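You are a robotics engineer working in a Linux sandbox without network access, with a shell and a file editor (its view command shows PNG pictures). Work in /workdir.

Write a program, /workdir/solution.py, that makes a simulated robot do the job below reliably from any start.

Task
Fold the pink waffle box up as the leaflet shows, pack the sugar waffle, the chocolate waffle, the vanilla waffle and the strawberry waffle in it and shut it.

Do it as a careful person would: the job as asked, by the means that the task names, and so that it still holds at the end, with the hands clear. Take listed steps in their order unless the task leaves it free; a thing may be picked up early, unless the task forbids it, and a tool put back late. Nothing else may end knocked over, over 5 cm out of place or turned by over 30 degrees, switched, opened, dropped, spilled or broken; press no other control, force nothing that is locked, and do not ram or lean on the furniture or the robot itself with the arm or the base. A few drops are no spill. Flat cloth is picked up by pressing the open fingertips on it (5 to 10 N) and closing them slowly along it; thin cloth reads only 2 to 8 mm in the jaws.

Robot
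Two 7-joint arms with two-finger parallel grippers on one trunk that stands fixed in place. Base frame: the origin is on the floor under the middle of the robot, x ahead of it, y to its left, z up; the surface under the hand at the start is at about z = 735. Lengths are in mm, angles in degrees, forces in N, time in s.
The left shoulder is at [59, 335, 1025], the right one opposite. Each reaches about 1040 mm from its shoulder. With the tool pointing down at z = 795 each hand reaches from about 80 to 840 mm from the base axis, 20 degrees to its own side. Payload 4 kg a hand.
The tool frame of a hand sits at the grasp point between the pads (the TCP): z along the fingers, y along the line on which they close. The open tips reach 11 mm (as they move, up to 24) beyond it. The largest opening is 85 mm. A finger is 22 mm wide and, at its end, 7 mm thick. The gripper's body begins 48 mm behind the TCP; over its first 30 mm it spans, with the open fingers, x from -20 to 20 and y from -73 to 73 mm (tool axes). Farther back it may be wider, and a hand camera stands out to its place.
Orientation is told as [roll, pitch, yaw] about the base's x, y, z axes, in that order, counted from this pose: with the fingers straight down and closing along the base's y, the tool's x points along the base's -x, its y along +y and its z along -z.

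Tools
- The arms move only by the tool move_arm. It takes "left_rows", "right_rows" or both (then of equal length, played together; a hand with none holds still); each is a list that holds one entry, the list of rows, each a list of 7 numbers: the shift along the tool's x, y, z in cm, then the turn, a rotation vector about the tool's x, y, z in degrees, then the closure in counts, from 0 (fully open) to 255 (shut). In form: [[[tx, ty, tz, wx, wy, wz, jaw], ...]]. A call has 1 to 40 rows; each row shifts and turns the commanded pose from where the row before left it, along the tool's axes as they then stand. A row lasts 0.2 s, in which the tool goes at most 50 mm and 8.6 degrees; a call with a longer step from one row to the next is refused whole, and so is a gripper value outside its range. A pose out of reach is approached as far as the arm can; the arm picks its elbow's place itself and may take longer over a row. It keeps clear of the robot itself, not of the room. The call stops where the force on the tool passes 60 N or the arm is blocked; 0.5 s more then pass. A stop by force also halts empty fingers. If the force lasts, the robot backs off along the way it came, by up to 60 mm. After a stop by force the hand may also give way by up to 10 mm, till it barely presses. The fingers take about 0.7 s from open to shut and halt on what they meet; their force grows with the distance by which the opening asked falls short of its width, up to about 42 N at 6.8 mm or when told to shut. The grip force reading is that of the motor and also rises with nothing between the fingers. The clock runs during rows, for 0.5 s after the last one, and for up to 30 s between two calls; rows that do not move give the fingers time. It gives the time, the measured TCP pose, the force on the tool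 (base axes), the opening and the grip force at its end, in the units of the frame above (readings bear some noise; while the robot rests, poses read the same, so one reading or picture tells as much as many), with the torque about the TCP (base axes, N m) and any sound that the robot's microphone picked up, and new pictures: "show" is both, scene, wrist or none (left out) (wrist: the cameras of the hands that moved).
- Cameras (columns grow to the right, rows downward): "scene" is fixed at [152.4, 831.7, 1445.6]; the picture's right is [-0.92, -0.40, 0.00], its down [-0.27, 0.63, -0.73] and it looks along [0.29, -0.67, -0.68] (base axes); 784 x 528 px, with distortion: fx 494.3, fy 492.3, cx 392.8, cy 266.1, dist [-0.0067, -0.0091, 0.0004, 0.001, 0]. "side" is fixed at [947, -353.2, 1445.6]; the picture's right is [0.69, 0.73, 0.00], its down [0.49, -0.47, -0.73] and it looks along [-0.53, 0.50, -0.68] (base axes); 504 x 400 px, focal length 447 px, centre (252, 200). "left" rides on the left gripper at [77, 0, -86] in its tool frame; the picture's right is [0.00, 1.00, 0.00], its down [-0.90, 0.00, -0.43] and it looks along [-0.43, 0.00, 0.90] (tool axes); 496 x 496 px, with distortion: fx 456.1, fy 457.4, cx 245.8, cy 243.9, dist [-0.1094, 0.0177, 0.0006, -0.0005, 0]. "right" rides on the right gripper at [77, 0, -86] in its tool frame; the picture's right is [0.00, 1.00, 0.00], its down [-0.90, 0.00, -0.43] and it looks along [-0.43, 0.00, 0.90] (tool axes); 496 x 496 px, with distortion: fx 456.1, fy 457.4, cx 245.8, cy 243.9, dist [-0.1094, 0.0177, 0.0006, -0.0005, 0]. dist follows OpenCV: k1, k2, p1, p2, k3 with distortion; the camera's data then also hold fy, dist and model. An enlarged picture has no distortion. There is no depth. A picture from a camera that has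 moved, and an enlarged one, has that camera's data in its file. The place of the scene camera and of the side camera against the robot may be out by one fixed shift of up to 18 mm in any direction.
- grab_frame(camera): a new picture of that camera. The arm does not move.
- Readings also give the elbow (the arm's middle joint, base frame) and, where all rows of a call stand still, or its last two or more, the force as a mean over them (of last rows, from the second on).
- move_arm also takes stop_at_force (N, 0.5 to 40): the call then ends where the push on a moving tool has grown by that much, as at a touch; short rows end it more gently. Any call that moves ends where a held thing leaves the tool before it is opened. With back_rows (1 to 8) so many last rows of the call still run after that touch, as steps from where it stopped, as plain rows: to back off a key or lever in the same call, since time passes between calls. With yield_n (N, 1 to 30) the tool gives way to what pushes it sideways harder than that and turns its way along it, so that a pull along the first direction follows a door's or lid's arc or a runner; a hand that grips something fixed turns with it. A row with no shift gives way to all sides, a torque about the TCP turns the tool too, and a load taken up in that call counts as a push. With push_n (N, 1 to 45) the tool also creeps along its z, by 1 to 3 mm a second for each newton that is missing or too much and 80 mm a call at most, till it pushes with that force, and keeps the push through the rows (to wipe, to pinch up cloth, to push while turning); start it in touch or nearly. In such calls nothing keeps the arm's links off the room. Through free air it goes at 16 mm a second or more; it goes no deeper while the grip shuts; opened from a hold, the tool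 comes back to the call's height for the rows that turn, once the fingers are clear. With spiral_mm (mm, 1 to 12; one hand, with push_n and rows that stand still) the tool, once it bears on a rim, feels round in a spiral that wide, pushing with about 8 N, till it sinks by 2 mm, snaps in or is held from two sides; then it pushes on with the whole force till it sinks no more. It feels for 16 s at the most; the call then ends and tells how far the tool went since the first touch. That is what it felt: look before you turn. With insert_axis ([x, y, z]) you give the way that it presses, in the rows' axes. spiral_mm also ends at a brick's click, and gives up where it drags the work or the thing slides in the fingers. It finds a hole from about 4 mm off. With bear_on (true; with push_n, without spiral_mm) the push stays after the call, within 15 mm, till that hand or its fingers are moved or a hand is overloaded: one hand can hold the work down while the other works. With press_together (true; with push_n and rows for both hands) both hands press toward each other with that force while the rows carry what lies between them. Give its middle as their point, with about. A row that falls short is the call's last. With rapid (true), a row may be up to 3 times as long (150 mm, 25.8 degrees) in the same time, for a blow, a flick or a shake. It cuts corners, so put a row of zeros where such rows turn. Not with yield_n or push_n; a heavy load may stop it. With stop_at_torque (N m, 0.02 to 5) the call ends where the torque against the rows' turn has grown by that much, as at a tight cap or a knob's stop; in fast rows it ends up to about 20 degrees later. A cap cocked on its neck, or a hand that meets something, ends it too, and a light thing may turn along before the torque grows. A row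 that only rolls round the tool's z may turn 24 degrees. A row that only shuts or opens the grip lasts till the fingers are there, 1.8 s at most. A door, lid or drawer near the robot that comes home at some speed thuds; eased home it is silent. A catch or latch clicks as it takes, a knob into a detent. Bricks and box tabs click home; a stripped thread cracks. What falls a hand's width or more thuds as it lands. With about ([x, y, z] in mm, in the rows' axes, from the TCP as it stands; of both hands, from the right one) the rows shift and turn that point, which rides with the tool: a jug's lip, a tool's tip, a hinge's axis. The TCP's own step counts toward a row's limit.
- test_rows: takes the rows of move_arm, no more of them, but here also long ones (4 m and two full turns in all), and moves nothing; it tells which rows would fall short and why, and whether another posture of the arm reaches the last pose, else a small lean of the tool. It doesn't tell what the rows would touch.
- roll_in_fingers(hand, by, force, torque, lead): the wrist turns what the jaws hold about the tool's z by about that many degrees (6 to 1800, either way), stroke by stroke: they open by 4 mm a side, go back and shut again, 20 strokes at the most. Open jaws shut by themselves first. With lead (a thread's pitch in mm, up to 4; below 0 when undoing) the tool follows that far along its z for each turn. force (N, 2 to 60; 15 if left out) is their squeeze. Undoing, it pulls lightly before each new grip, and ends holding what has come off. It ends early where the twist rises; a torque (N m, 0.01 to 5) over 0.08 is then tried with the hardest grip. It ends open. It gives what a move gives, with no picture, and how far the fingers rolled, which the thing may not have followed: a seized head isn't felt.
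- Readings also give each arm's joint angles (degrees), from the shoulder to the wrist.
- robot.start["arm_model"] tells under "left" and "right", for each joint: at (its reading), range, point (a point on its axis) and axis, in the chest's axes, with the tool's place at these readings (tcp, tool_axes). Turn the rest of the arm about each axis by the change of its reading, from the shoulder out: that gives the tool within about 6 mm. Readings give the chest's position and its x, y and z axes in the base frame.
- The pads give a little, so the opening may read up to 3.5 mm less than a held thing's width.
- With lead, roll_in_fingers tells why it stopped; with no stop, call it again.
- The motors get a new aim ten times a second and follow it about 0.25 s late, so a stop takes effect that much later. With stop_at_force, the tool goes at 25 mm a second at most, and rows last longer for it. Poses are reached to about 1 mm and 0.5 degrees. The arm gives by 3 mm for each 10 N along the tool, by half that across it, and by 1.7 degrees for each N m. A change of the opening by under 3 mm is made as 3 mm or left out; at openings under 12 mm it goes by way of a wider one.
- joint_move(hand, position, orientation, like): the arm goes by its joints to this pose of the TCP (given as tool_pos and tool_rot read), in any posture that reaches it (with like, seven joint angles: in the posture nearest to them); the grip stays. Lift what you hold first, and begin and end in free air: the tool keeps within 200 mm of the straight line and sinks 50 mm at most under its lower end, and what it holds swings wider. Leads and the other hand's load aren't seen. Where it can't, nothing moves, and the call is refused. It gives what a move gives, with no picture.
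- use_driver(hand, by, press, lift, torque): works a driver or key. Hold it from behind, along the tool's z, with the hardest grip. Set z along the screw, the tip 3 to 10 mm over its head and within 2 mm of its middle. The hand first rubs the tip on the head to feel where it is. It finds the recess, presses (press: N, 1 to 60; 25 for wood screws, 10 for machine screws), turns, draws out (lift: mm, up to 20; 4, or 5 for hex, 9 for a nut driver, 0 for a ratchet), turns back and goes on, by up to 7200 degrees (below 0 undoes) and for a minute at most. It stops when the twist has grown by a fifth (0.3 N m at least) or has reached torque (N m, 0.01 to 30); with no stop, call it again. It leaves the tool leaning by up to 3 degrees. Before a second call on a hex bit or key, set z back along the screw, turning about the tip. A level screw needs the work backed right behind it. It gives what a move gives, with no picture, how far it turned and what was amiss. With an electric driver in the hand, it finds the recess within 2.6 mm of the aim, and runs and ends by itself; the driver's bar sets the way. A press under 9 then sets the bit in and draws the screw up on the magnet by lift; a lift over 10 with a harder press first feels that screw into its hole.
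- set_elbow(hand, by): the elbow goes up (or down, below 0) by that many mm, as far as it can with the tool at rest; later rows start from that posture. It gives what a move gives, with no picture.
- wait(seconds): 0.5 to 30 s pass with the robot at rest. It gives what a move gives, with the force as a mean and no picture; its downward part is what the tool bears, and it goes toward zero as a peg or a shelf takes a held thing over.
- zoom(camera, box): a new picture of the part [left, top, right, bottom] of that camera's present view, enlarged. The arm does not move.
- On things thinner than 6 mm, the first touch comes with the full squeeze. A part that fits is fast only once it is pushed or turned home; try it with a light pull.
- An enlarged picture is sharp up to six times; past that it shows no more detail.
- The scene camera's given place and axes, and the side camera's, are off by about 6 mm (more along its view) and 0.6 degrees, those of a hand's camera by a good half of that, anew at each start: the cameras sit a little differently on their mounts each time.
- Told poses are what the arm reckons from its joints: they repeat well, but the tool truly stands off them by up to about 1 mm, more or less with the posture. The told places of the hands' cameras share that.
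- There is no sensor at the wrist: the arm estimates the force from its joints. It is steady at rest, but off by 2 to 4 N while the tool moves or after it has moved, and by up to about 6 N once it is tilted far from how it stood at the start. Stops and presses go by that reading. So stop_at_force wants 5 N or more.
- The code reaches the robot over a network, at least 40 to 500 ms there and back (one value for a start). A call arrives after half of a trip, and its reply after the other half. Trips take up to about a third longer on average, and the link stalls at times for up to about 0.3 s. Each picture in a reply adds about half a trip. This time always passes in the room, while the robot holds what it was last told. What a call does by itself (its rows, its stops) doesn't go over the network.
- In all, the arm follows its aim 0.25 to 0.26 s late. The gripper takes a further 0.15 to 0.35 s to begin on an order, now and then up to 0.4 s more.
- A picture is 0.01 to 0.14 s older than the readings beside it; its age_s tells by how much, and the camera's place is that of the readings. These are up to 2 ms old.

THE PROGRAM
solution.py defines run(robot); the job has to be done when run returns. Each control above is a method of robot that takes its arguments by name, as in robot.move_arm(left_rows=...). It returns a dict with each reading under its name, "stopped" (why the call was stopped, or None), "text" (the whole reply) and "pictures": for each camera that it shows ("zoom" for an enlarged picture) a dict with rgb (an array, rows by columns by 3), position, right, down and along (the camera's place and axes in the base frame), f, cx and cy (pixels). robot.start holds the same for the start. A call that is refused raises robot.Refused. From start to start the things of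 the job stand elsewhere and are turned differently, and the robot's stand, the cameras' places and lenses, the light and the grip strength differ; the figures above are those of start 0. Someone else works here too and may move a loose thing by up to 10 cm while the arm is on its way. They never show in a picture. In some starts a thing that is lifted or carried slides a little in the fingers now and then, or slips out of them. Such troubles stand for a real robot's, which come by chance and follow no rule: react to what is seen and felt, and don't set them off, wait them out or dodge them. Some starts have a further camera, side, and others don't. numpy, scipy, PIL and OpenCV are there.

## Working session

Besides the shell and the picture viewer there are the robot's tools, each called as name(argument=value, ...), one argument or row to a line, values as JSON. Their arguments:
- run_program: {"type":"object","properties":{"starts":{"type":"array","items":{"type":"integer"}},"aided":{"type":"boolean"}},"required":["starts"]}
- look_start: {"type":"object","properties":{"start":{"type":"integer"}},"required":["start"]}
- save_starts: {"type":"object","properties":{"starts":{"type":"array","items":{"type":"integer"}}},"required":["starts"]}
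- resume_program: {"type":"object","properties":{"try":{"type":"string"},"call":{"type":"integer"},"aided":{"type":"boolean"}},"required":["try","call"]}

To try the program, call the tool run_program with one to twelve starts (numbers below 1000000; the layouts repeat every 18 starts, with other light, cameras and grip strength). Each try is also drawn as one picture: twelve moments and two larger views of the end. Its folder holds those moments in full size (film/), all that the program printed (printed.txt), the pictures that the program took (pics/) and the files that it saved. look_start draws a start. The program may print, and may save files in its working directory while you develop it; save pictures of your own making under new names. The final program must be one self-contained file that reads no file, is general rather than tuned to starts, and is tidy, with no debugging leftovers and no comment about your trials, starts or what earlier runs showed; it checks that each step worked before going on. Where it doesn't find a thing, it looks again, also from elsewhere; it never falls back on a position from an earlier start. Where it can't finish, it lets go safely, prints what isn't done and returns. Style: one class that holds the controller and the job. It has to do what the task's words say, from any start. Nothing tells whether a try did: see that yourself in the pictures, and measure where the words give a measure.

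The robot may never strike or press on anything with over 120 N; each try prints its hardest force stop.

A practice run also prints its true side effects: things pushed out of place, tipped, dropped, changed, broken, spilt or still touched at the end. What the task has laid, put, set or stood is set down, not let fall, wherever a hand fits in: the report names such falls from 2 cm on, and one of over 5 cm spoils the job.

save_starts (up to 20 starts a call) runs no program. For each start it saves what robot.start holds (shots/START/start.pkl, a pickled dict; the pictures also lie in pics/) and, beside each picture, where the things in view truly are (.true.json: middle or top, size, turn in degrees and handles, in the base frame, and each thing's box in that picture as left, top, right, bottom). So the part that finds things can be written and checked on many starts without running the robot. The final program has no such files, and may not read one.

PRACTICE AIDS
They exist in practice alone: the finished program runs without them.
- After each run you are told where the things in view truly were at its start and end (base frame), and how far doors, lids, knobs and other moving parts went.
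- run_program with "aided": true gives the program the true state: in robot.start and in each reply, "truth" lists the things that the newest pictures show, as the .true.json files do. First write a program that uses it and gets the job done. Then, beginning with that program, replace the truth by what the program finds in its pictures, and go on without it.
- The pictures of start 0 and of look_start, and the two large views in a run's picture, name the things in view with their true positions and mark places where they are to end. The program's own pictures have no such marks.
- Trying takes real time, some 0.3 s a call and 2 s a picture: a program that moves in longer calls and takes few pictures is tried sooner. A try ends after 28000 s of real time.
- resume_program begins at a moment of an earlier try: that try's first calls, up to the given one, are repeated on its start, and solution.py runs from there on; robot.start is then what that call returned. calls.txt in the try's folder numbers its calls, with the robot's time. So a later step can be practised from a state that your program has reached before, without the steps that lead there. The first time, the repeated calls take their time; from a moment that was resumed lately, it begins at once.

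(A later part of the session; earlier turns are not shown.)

run_program(
  starts=[9,3,14,4,17,6],
  aided=true,
)

```text
start 9: the program ran to its end; ended at 1162 s after 612 calls; force stops 0; side effects: waffle rack was pushed out of place; picture: runs/031_start9/film.png
truly, at the start (base frame, mm): pink waffle box middle [389.0, 276.0, 736.0], turned -5.0 degrees; sugar waffle middle [453.0, -194.0, 749.0], turned -25.0 degrees; pink waffle box inside top [389.0, 278.0, 737.0], turned -5.0 degrees; chocolate waffle middle [487.0, -126.0, 749.0], turned -30.0 degrees; vanilla waffle middle [351.0, -143.0, 749.0], turned -28.0 degrees; strawberry waffle middle [385.0, -75.0, 749.0], turned -24.0 degrees; pink waffle box right side middle [519.0, 264.0, 736.0], turned to 0.0 degrees (shut 90.0, open 0.0); pink waffle box right front ear middle [509.0, 152.0, 736.0], turned to -0.0 degrees (shut 90.0, open 0.0); pink waffle box front wall middle [379.0, 167.0, 736.0], turned to -0.0 degrees (shut 90.0, open 0.0); pink waffle box wall top middle [376.0, 140.0, 736.0], turned to -0.0 degrees (shut 90.0, open 0.0); waffle box leaflet middle [736.0, 289.0, 868.0], turned -95.0 degrees; pink waffle box inner wall middle [374.0, 113.0, 736.0], turned to -0.0 degrees (shut 90.0, open 0.0); pink waffle box right back ear middle [529.0, 373.0, 736.0], turned to 0.0 degrees (shut 90.0, open 0.0); waffle tray middle [419.0, -135.0, 741.0], turned -117.0 degrees; pink waffle box back wall middle [399.0, 386.0, 736.0], turned to -0.0 degrees (shut 90.0, open 0.0); pink waffle box left side middle [259.0, 288.0, 736.0], turned to 0.0 degrees (shut 90.0, open 0.0)
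truly, at the end (base frame, mm): pink waffle box middle [427.0, -173.0, 736.0], turned -57.0 degrees; sugar waffle middle [492.0, -176.0, 747.0], turned -60.0 degrees; pink waffle box inside top [429.0, -172.0, 737.0], turned -57.0 degrees; chocolate waffle middle [374.0, -310.0, 749.0], turned -59.0 degrees; vanilla waffle middle [245.0, -262.0, 749.0], turned -58.0 degrees; strawberry waffle middle [307.0, -218.0, 749.0], turned -53.0 degrees; pink waffle box right lid wing middle [590.0, -191.0, 852.0], turned to 88.9 degrees (shut 90.0, open 0.0); pink waffle box lid flap middle [555.0, -91.0, 937.0], turned to 58.8 degrees (shut 90.0, open 0.0); pink waffle box right side middle [485.0, -262.0, 761.0], turned to 90.2 degrees (shut 90.0, open 0.0); pink waffle box lid middle [550.0, -95.0, 844.0], turned to 38.4 degrees (shut 90.0, open 0.0); pink waffle box left lid wing middle [480.0, -18.0, 852.0], turned to 88.9 degrees (shut 90.0, open 0.0); pink waffle box right back ear middle [541.0, -195.0, 760.0], turned to 86.4 degrees (shut 90.0, open 0.0); pink waffle box right front ear middle [399.0, -282.0, 760.0], turned to 89.6 degrees (shut 90.0, open 0.0); pink waffle box left side middle [370.0, -83.0, 761.0], turned to 90.1 degrees (shut 90.0, open 0.0); pink waffle box wall top middle [357.0, -218.0, 785.0], turned to 84.5 degrees (shut 90.0, open 0.0); pink waffle box back wall middle [516.0, -116.0, 751.0], turned to 37.0 degrees (shut 90.0, open 0.0)
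truly, parts that move: pink waffle box right side turns from 90 (shut) to 0 (open) degrees: 0 at the start, 0 to 139.1 on the way, 90.2 at the end; pink waffle box right front ear turns from 90 (shut) to 0 (open) degrees: -0 at the start, -6.8 to 144.8 on the way, 89.6 at the end; pink waffle box front wall turns from 90 (shut) to 0 (open) degrees: -0 at the start, -0 to 90.7 on the way, 89.4 at the end; pink waffle box wall top turns from 90 (shut) to 0 (open) degrees: -0 at the start, -0 to 98.4 on the way, 84.5 at the end; pink waffle box inner wall turns from 90 (shut) to 0 (open) degrees: -0 at the start, -0 to 107.6 on the way, 94.6 at the end; pink waffle box right back ear turns from 90 (shut) to 0 (open) degrees: 0 at the start, -6.7 to 148.4 on the way, 86.4 at the end; pink waffle box back wall turns from 90 (shut) to 0 (open) degrees: -0 at the start, -0.3 to 90.5 on the way, 37 at the end; pink waffle box left side turns from 90 (shut) to 0 (open) degrees: 0 at the start, 0 to 140 on the way, 90.1 at the end
Trying again: the right hand does not hold the box down.
Trying again: the right hand does not hold the box down.
Trying again: the right hand does not hold the box down.
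Trying again: the right hand does not hold the box down.
Trying again: the sugar waffle is not in the fingers.
Trying again: the fingers met something at the sugar waffle.
Trying again: the fingers met something at the sugar waffle.
Trying again: the sugar waffle is not in the fingers.
Trying again: the sugar waffle is not in the fingers.
Trying again: the sugar waffle did not get into the box.
Trying again: the left hand did not get to its place.
TROUBLE the lid would not fold

start 3: the program ran to its end; ended at 44 s after 15 calls; force stops 0; side effects: none; picture: runs/031_start3/film.png
truly, at the start (base frame, mm): pink waffle box middle [447.0, 351.0, 736.0], turned 9.0 degrees; sugar waffle middle [344.0, -9.0, 749.0], turned 174.0 degrees; pink waffle box inside top [447.0, 352.0, 737.0], turned 9.0 degrees; chocolate waffle middle [333.0, -84.0, 749.0], turned 169.0 degrees; vanilla waffle middle [457.0, -25.0, 749.0], turned 171.0 degrees; strawberry waffle middle [446.0, -100.0, 749.0], turned 175.0 degrees; pink waffle box right side middle [576.0, 371.0, 736.0], turned to 0.0 degrees (shut 90.0, open 0.0); waffle tray middle [395.0, -54.0, 741.0], turned 82.0 degrees; pink waffle box back wall middle [430.0, 459.0, 736.0], turned to -0.0 degrees (shut 90.0, open 0.0); pink waffle box right back ear middle [559.0, 479.0, 736.0], turned to 0.0 degrees (shut 90.0, open 0.0); pink waffle box front wall middle [464.0, 242.0, 736.0], turned to -0.0 degrees (shut 90.0, open 0.0); pink waffle box right front ear middle [593.0, 260.0, 736.0], turned to -0.0 degrees (shut 90.0, open 0.0); pink waffle box wall top middle [468.0, 215.0, 736.0], turned to -0.0 degrees (shut 90.0, open 0.0); pink waffle box inner wall middle [472.0, 189.0, 736.0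], turned to -0.0 degrees (shut 90.0, open 0.0); pink waffle box left side middle [318.0, 331.0, 736.0], turned to 0.0 degrees (shut 90.0, open 0.0); waffle box leaflet middle [792.0, 295.0, 868.0], turned -91.0 degrees
truly, at the end (base frame, mm): pink waffle box middle [447.0, 351.0, 736.0], turned 9.0 degrees; sugar waffle middle [344.0, -9.0, 749.0], turned 174.0 degrees; pink waffle box inside top [447.0, 352.0, 737.0], turned 9.0 degrees; chocolate waffle middle [333.0, -84.0, 749.0], turned 169.0 degrees; vanilla waffle middle [457.0, -25.0, 749.0], turned 171.0 degrees; strawberry waffle middle [446.0, -100.0, 749.0], turned 175.0 degrees; pink waffle box lid middle [414.0, 564.0, 736.0], turned to 0.0 degrees (shut 90.0, open 0.0); pink waffle box front wall middle [464.0, 242.0, 736.0], turned to -0.0 degrees (shut 90.0, open 0.0); pink waffle box lid flap middle [398.0, 664.0, 736.0], turned to 0.0 degrees (shut 90.0, open 0.0); pink waffle box wall top middle [468.0, 215.0, 736.0], turned to -0.0 degrees (shut 90.0, open 0.0); pink waffle box inner wall middle [472.0, 189.0, 736.0], turned to -0.0 degrees (shut 90.0, open 0.0); pink waffle box right lid wing middle [533.0, 586.0, 736.0], turned to 0.0 degrees (shut 90.0, open 0.0); pink waffle box back wall middle [430.0, 459.0, 736.0], turned to -0.0 degrees (shut 90.0, open 0.0); pink waffle box right front ear middle [593.0, 260.0, 736.0], turned to -0.0 degrees (shut 90.0, open 0.0); pink waffle box left lid wing middle [294.0, 548.0, 736.0], turned to 0.0 degrees (shut 90.0, open 0.0); pink waffle box right side middle [576.0, 371.0, 736.0], turned to 0.0 degrees (shut 90.0, open 0.0)
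truly, parts that move: pink waffle box right side turns from 90 (shut) to 0 (open) degrees: 0 at the start, 0 to 0 on the way, 0 at the end; pink waffle box back wall turns from 90 (shut) to 0 (open) degrees: -0 at the start, -0 to -0 on the way, -0 at the end; pink waffle box right back ear turns from 90 (shut) to 0 (open) degrees: 0 at the start, 0 to 0 on the way, 0 at the end; pink waffle box front wall turns from 90 (shut) to 0 (open) degrees: -0 at the start, -0 to -0 on the way, -0 at the end; pink waffle box right front ear turns from 90 (shut) to 0 (open) degrees: -0 at the start, -0 to -0 on the way, -0 at the end; pink waffle box wall top turns from 90 (shut) to 0 (open) degrees: -0 at the start, -0 to -0 on the way, -0 at the end; pink waffle box inner wall turns from 90 (shut) to 0 (open) degrees: -0 at the start, -0 to -0 on the way, -0 at the end; pink waffle box left side turns from 90 (shut) to 0 (open) degrees: 0 at the start, 0 to 0 on the way, 0 at the end
TROUBLE the right hand did not get to its place

start 14: the program ran to its end; ended at 715 s after 413 calls; force stops 0; side effects: none; picture: runs/031_start14/film.png
truly, at the start (base frame, mm): pink waffle box middle [424.0, 200.0, 736.0], turned -26.0 degrees; sugar waffle middle [478.0, -133.0, 749.0], turned 70.0 degrees; pink waffle box inside top [424.0, 202.0, 737.0], turned -26.0 degrees; chocolate waffle middle [408.0, -105.0, 749.0], turned 65.0 degrees; vanilla waffle middle [435.0, -239.0, 749.0], turned 67.0 degrees; strawberry waffle middle [365.0, -210.0, 749.0], turned 71.0 degrees; waffle tray middle [422.0, -172.0, 741.0], turned -22.0 degrees; pink waffle box back wall middle [471.0, 299.0, 736.0], turned to -0.0 degrees (shut 90.0, open 0.0); pink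 waffle box right side middle [541.0, 144.0, 736.0], turned to 0.0 degrees (shut 90.0, open 0.0); pink waffle box right back ear middle [588.0, 242.0, 736.0], turned to 0.0 degrees (shut 90.0, open 0.0); pink waffle box lid middle [517.0, 395.0, 736.0], turned to 0.0 degrees (shut 90.0, open 0.0); pink waffle box front wall middle [376.0, 101.0, 736.0], turned to -0.0 degrees (shut 90.0, open 0.0); pink waffle box right lid wing middle [628.0, 345.0, 736.0], turned to 0.0 degrees (shut 90.0, open 0.0); pink waffle box right front ear middle [493.0, 43.0, 736.0], turned to -0.0 degrees (shut 90.0, open 0.0); pink waffle box left side middle [306.0, 257.0, 736.0], turned to 0.0 degrees (shut 90.0, open 0.0); pink waffle box left back ear middle [353.0, 355.0, 736.0], turned to 0.0 degrees (shut 90.0, open 0.0)
truly, at the end (base frame, mm): pink waffle box middle [482.0, 104.0, 736.0], turned 2.0 degrees; pink waffle box inside top [482.0, 105.0, 737.0], turned 2.0 degrees; chocolate waffle middle [408.0, -105.0, 749.0], turned 65.0 degrees; vanilla waffle middle [435.0, -239.0, 749.0], turned 67.0 degrees; strawberry waffle middle [365.0, -210.0, 749.0], turned 71.0 degrees; pink waffle box wall top middle [485.0, 21.0, 785.0], turned to 83.9 degrees (shut 90.0, open 0.0); pink waffle box inner wall middle [484.0, 24.0, 762.0], turned to 95.2 degrees (shut 90.0, open 0.0); pink waffle box front wall middle [485.0, 18.0, 761.0], turned to 89.4 degrees (shut 90.0, open 0.0); pink waffle box lid flap middle [484.0, 28.0, 758.0], turned to 85.2 degrees (shut 90.0, open 0.0); pink waffle box lid middle [481.0, 110.0, 782.0], turned to 94.6 degrees (shut 90.0, open 0.0); pink waffle box left lid wing middle [380.0, 104.0, 762.0], turned to 91.3 degrees (shut 90.0, open 0.0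); pink waffle box right lid wing middle [584.0, 111.0, 762.0], turned to 90.1 degrees (shut 90.0, open 0.0); pink waffle box left side middle [375.0, 100.0, 761.0], turned to 89.6 degrees (shut 90.0, open 0.0); pink waffle box right side middle [588.0, 107.0, 761.0], turned to 90.0 degrees (shut 90.0, open 0.0); pink waffle box back wall middle [479.0, 190.0, 761.0], turned to 87.6 degrees (shut 90.0, open 0.0); waffle tray middle [422.0, -172.0, 741.0], turned -22.0 degrees
truly, parts that move: pink waffle box back wall turns from 90 (shut) to 0 (open) degrees: -0 at the start, -0.1 to 90.5 on the way, 87.6 at the end; pink waffle box right side turns from 90 (shut) to 0 (open) degrees: 0 at the start, 0 to 138.9 on the way, 90 at the end; pink waffle box right back ear turns from 90 (shut) to 0 (open) degrees: 0 at the start, -6.4 to 148.3 on the way, 89.4 at the end; pink waffle box lid turns from 90 (shut) to 0 (open) degrees: 0 at the start, -1.2 to 94.6 on the way, 94.6 at the end; pink waffle box front wall turns from 90 (shut) to 0 (open) degrees: -0 at the start, -0 to 90.6 on the way, 89.4 at the end; pink waffle box right lid wing turns from 90 (shut) to 0 (open) degrees: 0 at the start, 0 to 153.5 on the way, 90.1 at the end; pink waffle box right front ear turns from 90 (shut) to 0 (open) degrees: -0 at the start, -6.5 to 145.5 on the way, 89.6 at the end; pink waffle box left side turns from 90 (shut) to 0 (open) degrees: 0 at the start, 0 to 139.2 on the way, 89.6 at the end
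Trying again: the sugar waffle is not in the fingers.
Trying again: the sugar waffle is not in the fingers.
Trying again: the fingers met something at the sugar waffle.
Trying again: the fingers met something at the sugar waffle.
Trying again: the sugar waffle is not in the fingers.
Trying again: the sugar waffle did not get into the box.
ALL DONE, clicks 2

start 4: the program ran to its end; ended at 763 s after 410 calls; force stops 0; side effects: none; picture: runs/031_start4/film.png
truly, at the start (base frame, mm): pink waffle box middle [415.0, 73.0, 736.0], turned -7.0 degrees; sugar waffle middle [476.0, -308.0, 749.0], turned 18.0 degrees; pink waffle box inside top [416.0, 74.0, 737.0], turned -7.0 degrees; chocolate waffle middle [455.0, -235.0, 749.0], turned 13.0 degrees; vanilla waffle middle [367.0, -339.0, 749.0], turned 15.0 degrees; strawberry waffle middle [346.0, -266.0, 749.0], turned 19.0 degrees; pink waffle box front wall middle [402.0, -36.0, 736.0], turned to -0.0 degrees (shut 90.0, open 0.0); pink waffle box wall top middle [399.0, -63.0, 736.0], turned to -0.0 degrees (shut 90.0, open 0.0); pink waffle box left side middle [286.0, 89.0, 736.0], turned to 0.0 degrees (shut 90.0, open 0.0); pink waffle box left front ear middle [272.0, -22.0, 736.0], turned to -0.0 degrees (shut 90.0, open 0.0); pink waffle box inner wall middle [395.0, -90.0, 736.0], turned to -0.0 degrees (shut 90.0, open 0.0); pink waffle box back wall middle [429.0, 182.0, 736.0], turned to -0.0 degrees (shut 90.0, open 0.0); pink waffle box right side middle [545.0, 57.0, 736.0], turned to 0.0 degrees (shut 90.0, open 0.0); pink waffle box left back ear middle [299.0, 197.0, 736.0], turned to 0.0 degrees (shut 90.0, open 0.0); pink waffle box right front ear middle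 [531.0, -54.0, 736.0], turned to -0.0 degrees (shut 90.0, open 0.0); pink waffle box right back ear middle [558.0, 166.0, 736.0], turned to 0.0 degrees (shut 90.0, open 0.0)
truly, at the end (base frame, mm): pink waffle box middle [467.0, 157.0, 736.0], turned -2.0 degrees; pink waffle box inside top [467.0, 159.0, 737.0], turned -2.0 degrees; chocolate waffle middle [455.0, -235.0, 749.0], turned 13.0 degrees; vanilla waffle middle [367.0, -339.0, 749.0], turned 15.0 degrees; strawberry waffle middle [346.0, -266.0, 749.0], turned 19.0 degrees; pink waffle box wall top middle [464.0, 74.0, 785.0], turned to 84.4 degrees (shut 90.0, open 0.0); pink waffle box front wall middle [464.0, 72.0, 761.0], turned to 89.4 degrees (shut 90.0, open 0.0); pink waffle box inner wall middle [464.0, 78.0, 762.0], turned to 94.7 degrees (shut 90.0, open 0.0); pink waffle box lid flap middle [464.0, 82.0, 758.0], turned to 85.1 degrees (shut 90.0, open 0.0); pink waffle box lid middle [467.0, 164.0, 782.0], turned to 94.7 degrees (shut 90.0, open 0.0); pink waffle box left lid wing middle [364.0, 164.0, 762.0], turned to 89.7 degrees (shut 90.0, open 0.0); pink waffle box left side middle [360.0, 161.0, 761.0], turned to 89.6 degrees (shut 90.0, open 0.0); pink waffle box right lid wing middle [569.0, 158.0, 762.0], turned to 88.8 degrees (shut 90.0, open 0.0); pink waffle box right side middle [573.0, 154.0, 761.0], turned to 89.9 degrees (shut 90.0, open 0.0); pink waffle box back wall middle [469.0, 244.0, 761.0], turned to 87.6 degrees (shut 90.0, open 0.0); waffle box leaflet middle [733.0, 135.0, 868.0], turned -93.0 degrees
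truly, parts that move: pink waffle box front wall turns from 90 (shut) to 0 (open) degrees: -0 at the start, -0 to 90.6 on the way, 89.4 at the end; pink waffle box wall top turns from 90 (shut) to 0 (open) degrees: -0 at the start, -0 to 99.7 on the way, 84.4 at the end; pink waffle box left side turns from 90 (shut) to 0 (open) degrees: 0 at the start, 0 to 140.3 on the way, 89.6 at the end; pink waffle box left front ear turns from 90 (shut) to 0 (open) degrees: -0 at the start, -9.3 to 149.2 on the way, 89.6 at the end; pink waffle box inner wall turns from 90 (shut) to 0 (open) degrees: -0 at the start, -0 to 107.5 on the way, 94.7 at the end; pink waffle box back wall turns from 90 (shut) to 0 (open) degrees: -0 at the start, -0 to 90.5 on the way, 87.6 at the end; pink waffle box right side turns from 90 (shut) to 0 (open) degrees: 0 at the start, 0 to 138.9 on the way, 89.9 at the end; pink waffle box left back ear turns from 90 (shut) to 0 (open) degrees: 0 at the start, -9.3 to 148.9 on the way, 89.5 at the end
Trying again: the right hand does not hold the box down.
Trying again: the sugar waffle is not in the fingers.
Trying again: the fingers met something at the sugar waffle.
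Trying again: the fingers met something at the sugar waffle.
Trying again: the fingers met something at the sugar waffle.
Trying again: the fingers met something at the sugar waffle.
Trying again: the sugar waffle did not get into the box.
ALL DONE, clicks 2

start 17: the program ran to its end; ended at 708 s after 424 calls; force stops 0; side effects: none; picture: runs/031_start17/film.png
truly, at the start (base frame, mm): pink waffle box middle [367.0, 151.0, 736.0], turned -17.0 degrees; sugar waffle middle [414.0, -273.0, 749.0], turned -31.0 degrees; pink waffle box inside top [367.0, 153.0, 737.0], turned -17.0 degrees; chocolate waffle middle [455.0, -210.0, 749.0], turned -36.0 degrees; vanilla waffle middle [318.0, -211.0, 749.0], turned -34.0 degrees; strawberry waffle middle [360.0, -147.0, 749.0], turned -30.0 degrees; waffle tray middle [387.0, -210.0, 741.0], turned -123.0 degrees; pink waffle box right side middle [492.0, 113.0, 736.0], turned to 0.0 degrees (shut 90.0, open 0.0); pink waffle box back wall middle [399.0, 257.0, 736.0], turned to -0.0 degrees (shut 90.0, open 0.0); pink waffle box right back ear middle [523.0, 218.0, 736.0], turned to 0.0 degrees (shut 90.0, open 0.0); pink waffle box right front ear middle [459.0, 6.0, 736.0], turned to -0.0 degrees (shut 90.0, open 0.0); pink waffle box front wall middle [335.0, 46.0, 736.0], turned to -0.0 degrees (shut 90.0, open 0.0); pink waffle box wall top middle [327.0, 20.0, 736.0], turned to -0.0 degrees (shut 90.0, open 0.0); pink waffle box inner wall middle [319.0, -5.0, 736.0], turned to -0.0 degrees (shut 90.0, open 0.0); pink waffle box left side middle [242.0, 189.0, 736.0], turned to 0.0 degrees (shut 90.0, open 0.0); waffle box leaflet middle [735.0, 184.0, 868.0], turned -79.0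 degrees
truly, at the end (base frame, mm): pink waffle box middle [479.0, 19.0, 736.0], turned 2.0 degrees; pink waffle box inside top [479.0, 20.0, 737.0], turned 2.0 degrees; chocolate waffle middle [455.0, -210.0, 749.0], turned -36.0 degrees; vanilla waffle middle [318.0, -211.0, 749.0], turned -34.0 degrees; strawberry waffle middle [360.0, -147.0, 749.0], turned -30.0 degrees; pink waffle box wall top middle [482.0, -64.0, 785.0], turned to 84.5 degrees (shut 90.0, open 0.0); pink waffle box front wall middle [483.0, -67.0, 761.0], turned to 89.4 degrees (shut 90.0, open 0.0); pink waffle box inner wall middle [482.0, -61.0, 762.0], turned to 94.6 degrees (shut 90.0, open 0.0); pink waffle box lid flap middle [482.0, -57.0, 758.0], turned to 85.1 degrees (shut 90.0, open 0.0); pink waffle box lid middle [479.0, 25.0, 782.0], turned to 94.7 degrees (shut 90.0, open 0.0); pink waffle box left lid wing middle [377.0, 19.0, 762.0], turned to 90.6 degrees (shut 90.0, open 0.0); pink waffle box right lid wing middle [582.0, 27.0, 762.0], turned to 88.8 degrees (shut 90.0, open 0.0); pink waffle box left side middle [373.0, 15.0, 761.0], turned to 89.6 degrees (shut 90.0, open 0.0); pink waffle box right side middle [585.0, 23.0, 761.0], turned to 90.0 degrees (shut 90.0, open 0.0); pink waffle box back wall middle [476.0, 106.0, 761.0], turned to 87.6 degrees (shut 90.0, open 0.0); waffle tray middle [387.0, -210.0, 741.0], turned -123.0 degrees
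truly, parts that move: pink waffle box right side turns from 90 (shut) to 0 (open) degrees: 0 at the start, 0 to 138.5 on the way, 90 at the end; pink waffle box back wall turns from 90 (shut) to 0 (open) degrees: -0 at the start, -0.1 to 90.5 on the way, 87.6 at the end; pink waffle box right back ear turns from 90 (shut) to 0 (open) degrees: 0 at the start, -5.6 to 145.2 on the way, 89.4 at the end; pink waffle box right front ear turns from 90 (shut) to 0 (open) degrees: -0 at the start, -5.7 to 146.5 on the way, 89.6 at the end; pink waffle box front wall turns from 90 (shut) to 0 (open) degrees: -0 at the start, -0 to 90.9 on the way, 89.4 at the end; pink waffle box wall top turns from 90 (shut) to 0 (open) degrees: -0 at the start, -0 to 99 on the way, 84.5 at the end; pink waffle box inner wall turns from 90 (shut) to 0 (open) degrees: -0 at the start, -0 to 108.5 on the way, 94.6 at the end; pink waffle box left side turns from 90 (shut) to 0 (open) degrees: 0 at the start, 0 to 138.7 on the way, 89.6 at the end
Trying again: the sugar waffle is not in the fingers.
Trying again: the fingers met something at the sugar waffle.
Trying again: the sugar waffle is not in the fingers.
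Trying again: the sugar waffle is not in the fingers.
Trying again: the sugar waffle is not in the fingers.
Trying again: the sugar waffle did not get into the box.
ALL DONE, clicks 2

start 6: the program ran to its end; ended at 465 s after 207 calls; force stops 0; side effects: none; picture: runs/031_start6/film.png
truly, at the start (base frame, mm): pink waffle box middle [450.0, 194.0, 736.0], turned -23.0 degrees; sugar waffle middle [549.0, -71.0, 749.0], turned 112.0 degrees; pink waffle box inside top [450.0, 195.0, 737.0], turned -23.0 degrees; chocolate waffle middle [478.0, -97.0, 749.0], turned 107.0 degrees; vanilla waffle middle [589.0, -178.0, 749.0], turned 109.0 degrees; strawberry waffle middle [518.0, -204.0, 749.0], turned 113.0 degrees; waffle tray middle [534.0, -138.0, 741.0], turned 20.0 degrees; pink waffle box front wall middle [407.0, 93.0, 736.0], turned to -0.0 degrees (shut 90.0, open 0.0); pink waffle box wall top middle [396.0, 68.0, 736.0], turned to -0.0 degrees (shut 90.0, open 0.0); pink waffle box left side middle [330.0, 245.0, 736.0], turned to 0.0 degrees (shut 90.0, open 0.0); pink waffle box inner wall middle [386.0, 43.0, 736.0], turned to 0.0 degrees (shut 90.0, open 0.0); pink waffle box right side middle [570.0, 143.0, 736.0], turned to 0.0 degrees (shut 90.0, open 0.0); pink waffle box back wall middle [493.0, 295.0, 736.0], turned to -0.0 degrees (shut 90.0, open 0.0); pink waffle box left front ear middle [286.0, 142.0, 736.0], turned to -0.0 degrees (shut 90.0, open 0.0); pink waffle box right front ear middle [526.0, 40.0, 736.0], turned to -0.0 degrees (shut 90.0, open 0.0); pink waffle box left back ear middle [373.0, 345.0, 736.0], turned to 0.0 degrees (shut 90.0, open 0.0)
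truly, at the end (base frame, mm): pink waffle box middle [489.0, 254.0, 736.0], turned 0.0 degrees; sugar waffle middle [549.0, -71.0, 749.0], turned 112.0 degrees; pink waffle box inside top [489.0, 255.0, 738.0], turned 0.0 degrees; chocolate waffle middle [478.0, -97.0, 749.0], turned 107.0 degrees; vanilla waffle middle [589.0, -178.0, 749.0], turned 109.0 degrees; strawberry waffle middle [518.0, -204.0, 749.0], turned 113.0 degrees; pink waffle box inner wall middle [488.0, 156.0, 789.0], turned to 49.5 degrees (shut 90.0, open 0.0); pink waffle box wall top middle [488.0, 135.0, 774.0], turned to 52.9 degrees (shut 90.0, open 0.0); pink waffle box front wall middle [488.0, 151.0, 754.0], turned to 46.4 degrees (shut 90.0, open 0.0); pink waffle box right front ear middle [569.0, 170.0, 764.0], turned to 88.0 degrees (shut 90.0, open 0.0); pink waffle box left front ear middle [408.0, 170.0, 764.0], turned to 88.1 degrees (shut 90.0, open 0.0); pink waffle box lid middle [490.0, 469.0, 736.0], turned to 0.0 degrees (shut 90.0, open 0.0); pink waffle box lid flap middle [490.0, 571.0, 736.0], turned to -0.0 degrees (shut 90.0, open 0.0); pink waffle box right side middle [598.0, 253.0, 760.0], turned to 82.1 degrees (shut 90.0, open 0.0); pink waffle box left side middle [379.0, 254.0, 760.0], turned to 82.2 degrees (shut 90.0, open 0.0); pink waffle box back wall middle [489.0, 364.0, 736.0], turned to -0.0 degrees (shut 90.0, open 0.0)
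truly, parts that move: pink waffle box front wall turns from 90 (shut) to 0 (open) degrees: -0 at the start, -0 to 90.8 on the way, 46.4 at the end; pink waffle box wall top turns from 90 (shut) to 0 (open) degrees: -0 at the start, -0 to 99.5 on the way, 52.9 at the end; pink waffle box left side turns from 90 (shut) to 0 (open) degrees: 0 at the start, 0 to 138.6 on the way, 82.2 at the end; pink waffle box inner wall turns from 90 (shut) to 0 (open) degrees: 0 at the start, 0 to 91.6 on the way, 49.5 at the end; pink waffle box right side turns from 90 (shut) to 0 (open) degrees: 0 at the start, 0 to 138.6 on the way, 82.1 at the end; pink waffle box back wall turns from 90 (shut) to 0 (open) degrees: -0 at the start, -0.1 to -0 on the way, -0 at the end; pink waffle box left front ear turns from 90 (shut) to 0 (open) degrees: -0 at the start, -5.9 to 151.1 on the way, 88.1 at the end; pink waffle box right front ear turns from 90 (shut) to 0 (open) degrees: -0 at the start, -5.8 to 151.1 on the way, 88 at the end
TROUBLE the front wall would not fold
```

```bash
cd /workdir; ls runs | tail -7; for k in 14; do grep -n "STEP packing" runs/031_start$k/log.txt; awk '/STEP packing/{f=1} f' runs/031_start$k/log.txt | cut -c1-250 | head -60; done
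```

```text
030_start9
031_start14
031_start17
031_start3
031_start4
031_start6
031_start9
182:STEP packing box [477.7 109.3   0.5] margin [33.]
STEP packing box [477.7 109.3   0.5] margin [33.]
#239 487s r tip [ -59.3 -306.9  220. ] lag [ 1.8 -0.2  0.5] att [-91  -1 -25] F [2.  1.  2.8] w85.3 g0.1 q [-42  24 -56 111  -6  50  83] gap629 
   waffles vani [ 435.4 -240.4   67. ] err [ 0.4 -1.4  0. ] stra [ 364.7 -211.7   71. ] err [-0.3 -1.7  0. ] suga [ 478.4 -134.4   70. ] err [ 0.4 -1.4  0. ]
#241 490s r tip [  -2.6 -243.    72.2] lag [ 1.3 -0.7  1.1] att [-111    0    0] F [ 1.3 -0.5  1.8] w68.5 g0.1 q [ 11  38 -21 101  19  44  28] gap515 
   waffles suga [ 478.4 -134.1   70. ] err [ 0.4 -1.1  0. ]
#243 491s r tip [  -2.4 -243.4   36.1] lag [1.1 0.  0.2] att [-111    0    0] F [-0.3  1.4  4.3] w68.5 g0.0 q [ 12  42 -20 102  21  39  26] gap515 
#244 493s r tip [  -2.1 -243.1   17.8] lag [ 0.9 -0.3  0.5] att [-111    0    0] F [0.7 0.6 3.9] w68.5 g0.1 q [ 13  44 -18 103  22  36  26] gap515 
#245 495s r tip [  -1.8 -243.4   14.3] lag [ 0.6  0.  -0.3] att [-111    0    0] F [0.6 0.3 5.5] w50.0 g3.4 q [ 13  44 -18 103  22  36  26] gap514 
#247 497s r tip [  -2.1 -243.6   70.1] lag [ 0.9  0.2 -0.1] att [-111    0    0] F [ 0.3 -0.2  1.6] w49.6 g2.6 q [ 11  38 -22 101  19  44  28] gap515 
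#248 501s r tip [45.6 40.1 70.3] lag [ 0.5 -0.  -0.3] att [0 0 0] F [0.1 1.1 4.3] w49.6 g2.9 q [ 33  66 -43  46  40  78 117] gap237 
== #252 packing ok=True box [477.7 109.6   0.6] err [-0.3  1.   0.2] len 2435 wood [ 0 16  5  3] fwa=82/89.4 nwa=83/88.9 rim=90/83.8 iwa=90/95.3 cpu0.6
   waffles
PRINT Trying again: the sugar waffle is not in the fingers.
#254 506s r tip [46.5 39.6 12.2] lag [-0.3  0.1 -2.2] att [0 0 0] F [-1.  -1.4  7.4] w50.0 g3.6 q [ 32  70 -42  49  41  72 116] gap237 
#255 507s l tip [  1.2 224.7 240. ] lag [0. 0. 0.] att [90  0 25] F [-0.6 -1.1  0.6] w85.3 g0.0 q [-24  23  -7  96 -22  70 116] gap237 
#256 508s l tip [  1.2 224.7 240. ] lag [0. 0. 0.] att [90  0 25] F [-0.6 -0.9  0.6] w85.3 g0.0 q [-24  23  -7  96 -22  70 116] gap237 
#257 510s r tip [46.4 39.6 12.6] lag [0.1 0.1 2.1] att [0 0 0] F [-1.6 -1.7  4. ] w61.9 g0.1 q [ 32  70 -42  49  41  71 116] gap237 
#258 511s r tip [46.3 39.5 90.4] lag [0.2 0.2 1.7] att [0 0 0] F [1.8 1.5 1.8] w61.9 g0.0 q [ 33  66 -44  46  41  80 117] gap237 
#259 512s l tip [ -0.2 226.2 240.2] lag [ 0.2 -0.7  0.3] att [90  0 25] F [ 0.6 -0.2  0.7] w85.3 g0.0 q [-24  23  -7  96 -23  71 116] gap238 
#260 516s r tip [   1.4 -113.8  225.2] lag [-1.4 -0.1  1.2] att [-90   0 -35] F [1.2 2.2 1.5] w84.8 g0.1 q [-16  38 -55  97   0  41  63] gap451 
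#261 518s l tip [ -0.5 225.9 240. ] lag [ 0.5 -0.3  0.5] att [90  0 25] F [ 0.4 -0.9  1.6] w85.3 g0.0 q [-49  29 -45  95  -5  67  99] gap449 
#262 519s r tip [   0.1 -114.2  226.3] lag [-0.   0.2  0.1] att [-90   0 -35] F [1.8 2.8 1.4] w84.8 g0.1 q [-16  38 -55  97   0  41  63] gap450 
#263 521s l tip [  0.4 225.1 241.2] lag [-0.4  0.5 -0.7] att [90  0 25] F [0.1 0.8 0.8] w85.3 g0.0 q [-48  29 -45  94  -5  67  98] gap450 
#264 522s r tip [  -0.  -114.   226.5] lag [ 0.1  0.  -0.1] att [-90   0 -35] F [1.9 2.9 1.4] w84.8 g0.1 q [-16  38 -55  97   0  41  63] gap450 
== #268 packing ok=True box [477.6 109.4   0.5] err [-0.6  0.8  0.2] len 3345 wood [1 6 4 1] fwa=82/89.4 nwa=83/88.9 rim=90/83.8 iwa=90/95.3 cpu0.6
#269 526s r tip [ 45.6  14.6 220.2] lag [ 0.2 -0.2  0.3] att [-90   0 -25] F [0.5 0.6 2.3] w84.8 g0.1 q [ 15  45 -39  69  10  55  45] gap308 
   waffles suga [522.6 149.    0.3] err [-0.4 -1.   0.3]
#271 530s r tip [44.7 39.8 70.4] lag [ 0.6 -0.6  0.7] att [0 0 0] F [-0.3 -0.6  3.6] w68.0 g0.1 q [ 33  66 -41  46  38  77 118] gap236 
   waffles suga [522.9 149.    0.3] err [-0.1 -1.   0.3]
#273 532s r tip [45.2 39.5 33.7] lag [ 0.4 -0.3  0.4] att [0 0 0] F [-0.7 -1.1  1.6] w68.0 g0.0 q [ 33  69 -40  48  39  73 117] gap237 
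#274 534s r tip [45.1 39.5 20.4] lag [ 0.5 -0.3  0.2] att [0 0 0] F [-0.3  0.   1.5] w68.0 g0.0 q [ 33  70 -40  49  40  72 117] gap237 
#275 535s r tip [45.5 39.8 17.1] lag [ 0.2 -0.6 -0.6] att [0 0 0] F [-0.5  0.3  3.3] w49.6 g3.7 q [ 33  70 -40  49  40  72 117] gap237 
#277 538s r tip [44.8 39.5 69.7] lag [ 0.8 -0.3  0.3] att [0 0 0] F [-0.4  1.2  2.2] w49.6 g3.8 q [ 33  66 -41  47  38  77 118] gap236 
#278 539s r tip [46.1 40.3 70.1] lag [ 0.  -0.3 -0.1] att [0 0 0] F [0.3 0.4 3. ] w49.6 g2.7 q [ 34  66 -41  46  38  78 118] gap236 
== #282 packing ok=True box [477.9 109.5   0.5] err [-0.5  0.9  0.3] len 2455 wood [ 0 12  6  4] fwa=82/89.4 rim=90/83.8 iwa=90/95.3 cpu0.6
   waffles
PRINT Trying again: the sugar waffle is not in the fingers.
#284 544s r tip [46.2 40.8 12.8] lag [-0.3 -0.9 -2.8] att [0 0 0] F [1.2 0.4 8.1] w50.0 g4.1 q [ 33  70 -41  49  41  72 116] gap235 
#285 545s l tip [ -0.1 225.3 241.2] lag [0. 0. 0.] att [90  0 25] F [ 1.5 -0.5  0.6] w85.3 g0.0 q [-48  29 -45  95  -5  67  98] gap236 
#286 546s l tip [ -0.1 225.3 241.2] lag [0. 0. 0.] att [90  0 25] F [ 1.4 -0.8  0.8] w85.3 g0.0 q [-48  29 -45  95  -5  67  98] gap236 
#287 547s r tip [45.4 40.2 12.4] lag [0.7 0.7 1.9] att [0 0 0] F [0.5 0.8 3.1] w61.5 g0.1 q [ 33  70 -41  49  41  71 116] gap237 
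#288 548s r tip [45.6 40.2 90.2] lag [0.5 0.7 1.8] att [0 0 0] F [ 1.6 -0.5  2.8] w61.5 g0.1 q [ 33  65 -42  45  38  79 118] gap236 
#289 550s l tip [ -0.1 225.4 240.1] lag [0.2 0.1 0.4] att [90  0 25] F [ 1.   0.6 -0.3] w85.3 g0.1 q [-49  29 -45  95  -5  66  99] gap237 
#290 554s r tip [   0.9 -115.   224.4] lag [-1.  1.  2.] att [-90   0 -35] F [0.3 2.3 4. ] w85.3 g0.0 q [-15  37 -53  97  -3  42  65] gap451 
#291 555s l tip [ -0.1 225.3 240.4] lag [0.1 0.3 0.1] att [90  0 25] F [-0.2 -0.1  2.2] w85.3 g0.0 q [-48  29 -45  95  -5  67  98] gap450 
#292 556s r tip [  -0.2 -113.9  226.1] lag [ 0.1 -0.1  0.3] att [-90   1 -35] F [0.  2.4 3.4] w85.3 g0.0 q [-15  37 -53  97  -3  42  65] gap449 
#293 557s l tip [  0.5 226.4 240.3] lag [-0.5 -0.8  0.2] att [90  0 25] F [ 0.8 -0.3  0.6] w85.3 g0.1 q [-48  29 -45  94  -5  67  99] gap450 
#294 558s r tip [  -0.2 -113.7  227.1] lag [ 0.3 -0.2 -0.6] att [-90  -1 -35] F [0.5 1.6 2.8] w85.3 g0.2 q [-15  37 -53  98  -3  40  65] gap451 
== #298 packing ok=True box [477.9 109.5   0.5] err [-0.5  0.9  0.2] len 3420 wood [1 7 5 1] fwa=82/89.4 nwa=83/88.9 rim=90/83.8 iwa=90/95.3 cpu0.6
#299 562s r tip [ 45.9  14.  221.2] lag [-0.3  0.4 -0.7] att [-91  -1 -25] F [1.2 0.8 3.1] w85.3 g0.1 q [ 17  44 -36  70   7  55  46] gap309 
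   waffles suga [523.3 149.8   0.3] err [ 0.3 -1.2 -0.7]
#301 566s r tip [47.2 39.9 71.6] lag [-1.4  0.2 -0.3] att [0 0 0] F [2.8 0.5 3.3] w68.5 g0.1 q [ 34  66 -39  46  37  76 118] gap239 
   waffles suga [523.3 150.1   0.3] err [ 0.3 -0.9 -0.7]
#303 568s r tip [47.7 40.4 35. ] lag [-1.9  0.  -0.7] att [0 0 0] F [0.7 0.1 1.5] w68.5 g0.0 q [ 33  68 -38  48  37  72 118] gap239 
#304 570s r tip [48.5 42.3 33.7] lag [ -2.7  -1.8 -12.9] att [ 0  0 -1] F [-0.3  0.6  2.6] w68.5 g0.4 q [ 33  68 -39  49  37  72 118] gap240 touch
PRINT Trying again: the fingers met something at the sugar waffle.
#305 570s l tip [  0.  226.2 240.2] lag [ 0.1 -0.   0. ] att [90  0 25] F [ 0.9 -1.1  0.3] w85.3 g0.0 q [-48  29 -45  94  -5  67  98] gap238 
#306 571s l tip [  0.  226.2 240.2] lag [ 0.1 -0.   0. ] att [90  0 25] F [ 0.6 -0.9  0.4] w85.3 g0.0 q [-48  29 -45  94  -5  67  98] gap238 
#307 573s r tip [47.5 40.4 37.4] lag [ 0.2 -0.   0.4] att [0 0 0] F [-0.9  0.2  2.1] w81.7 g0.0 q [ 34  68 -38  48  38  73 118] gap236 
#308 574s r tip [47.9 41.1 97.7] lag [-0.2 -0.6  0.5] att [0 0 0] F [ 0.2 -0.2  1.8] w81.7 g0.2 q [ 34  65 -39  44  36  80 120] gap236 
```

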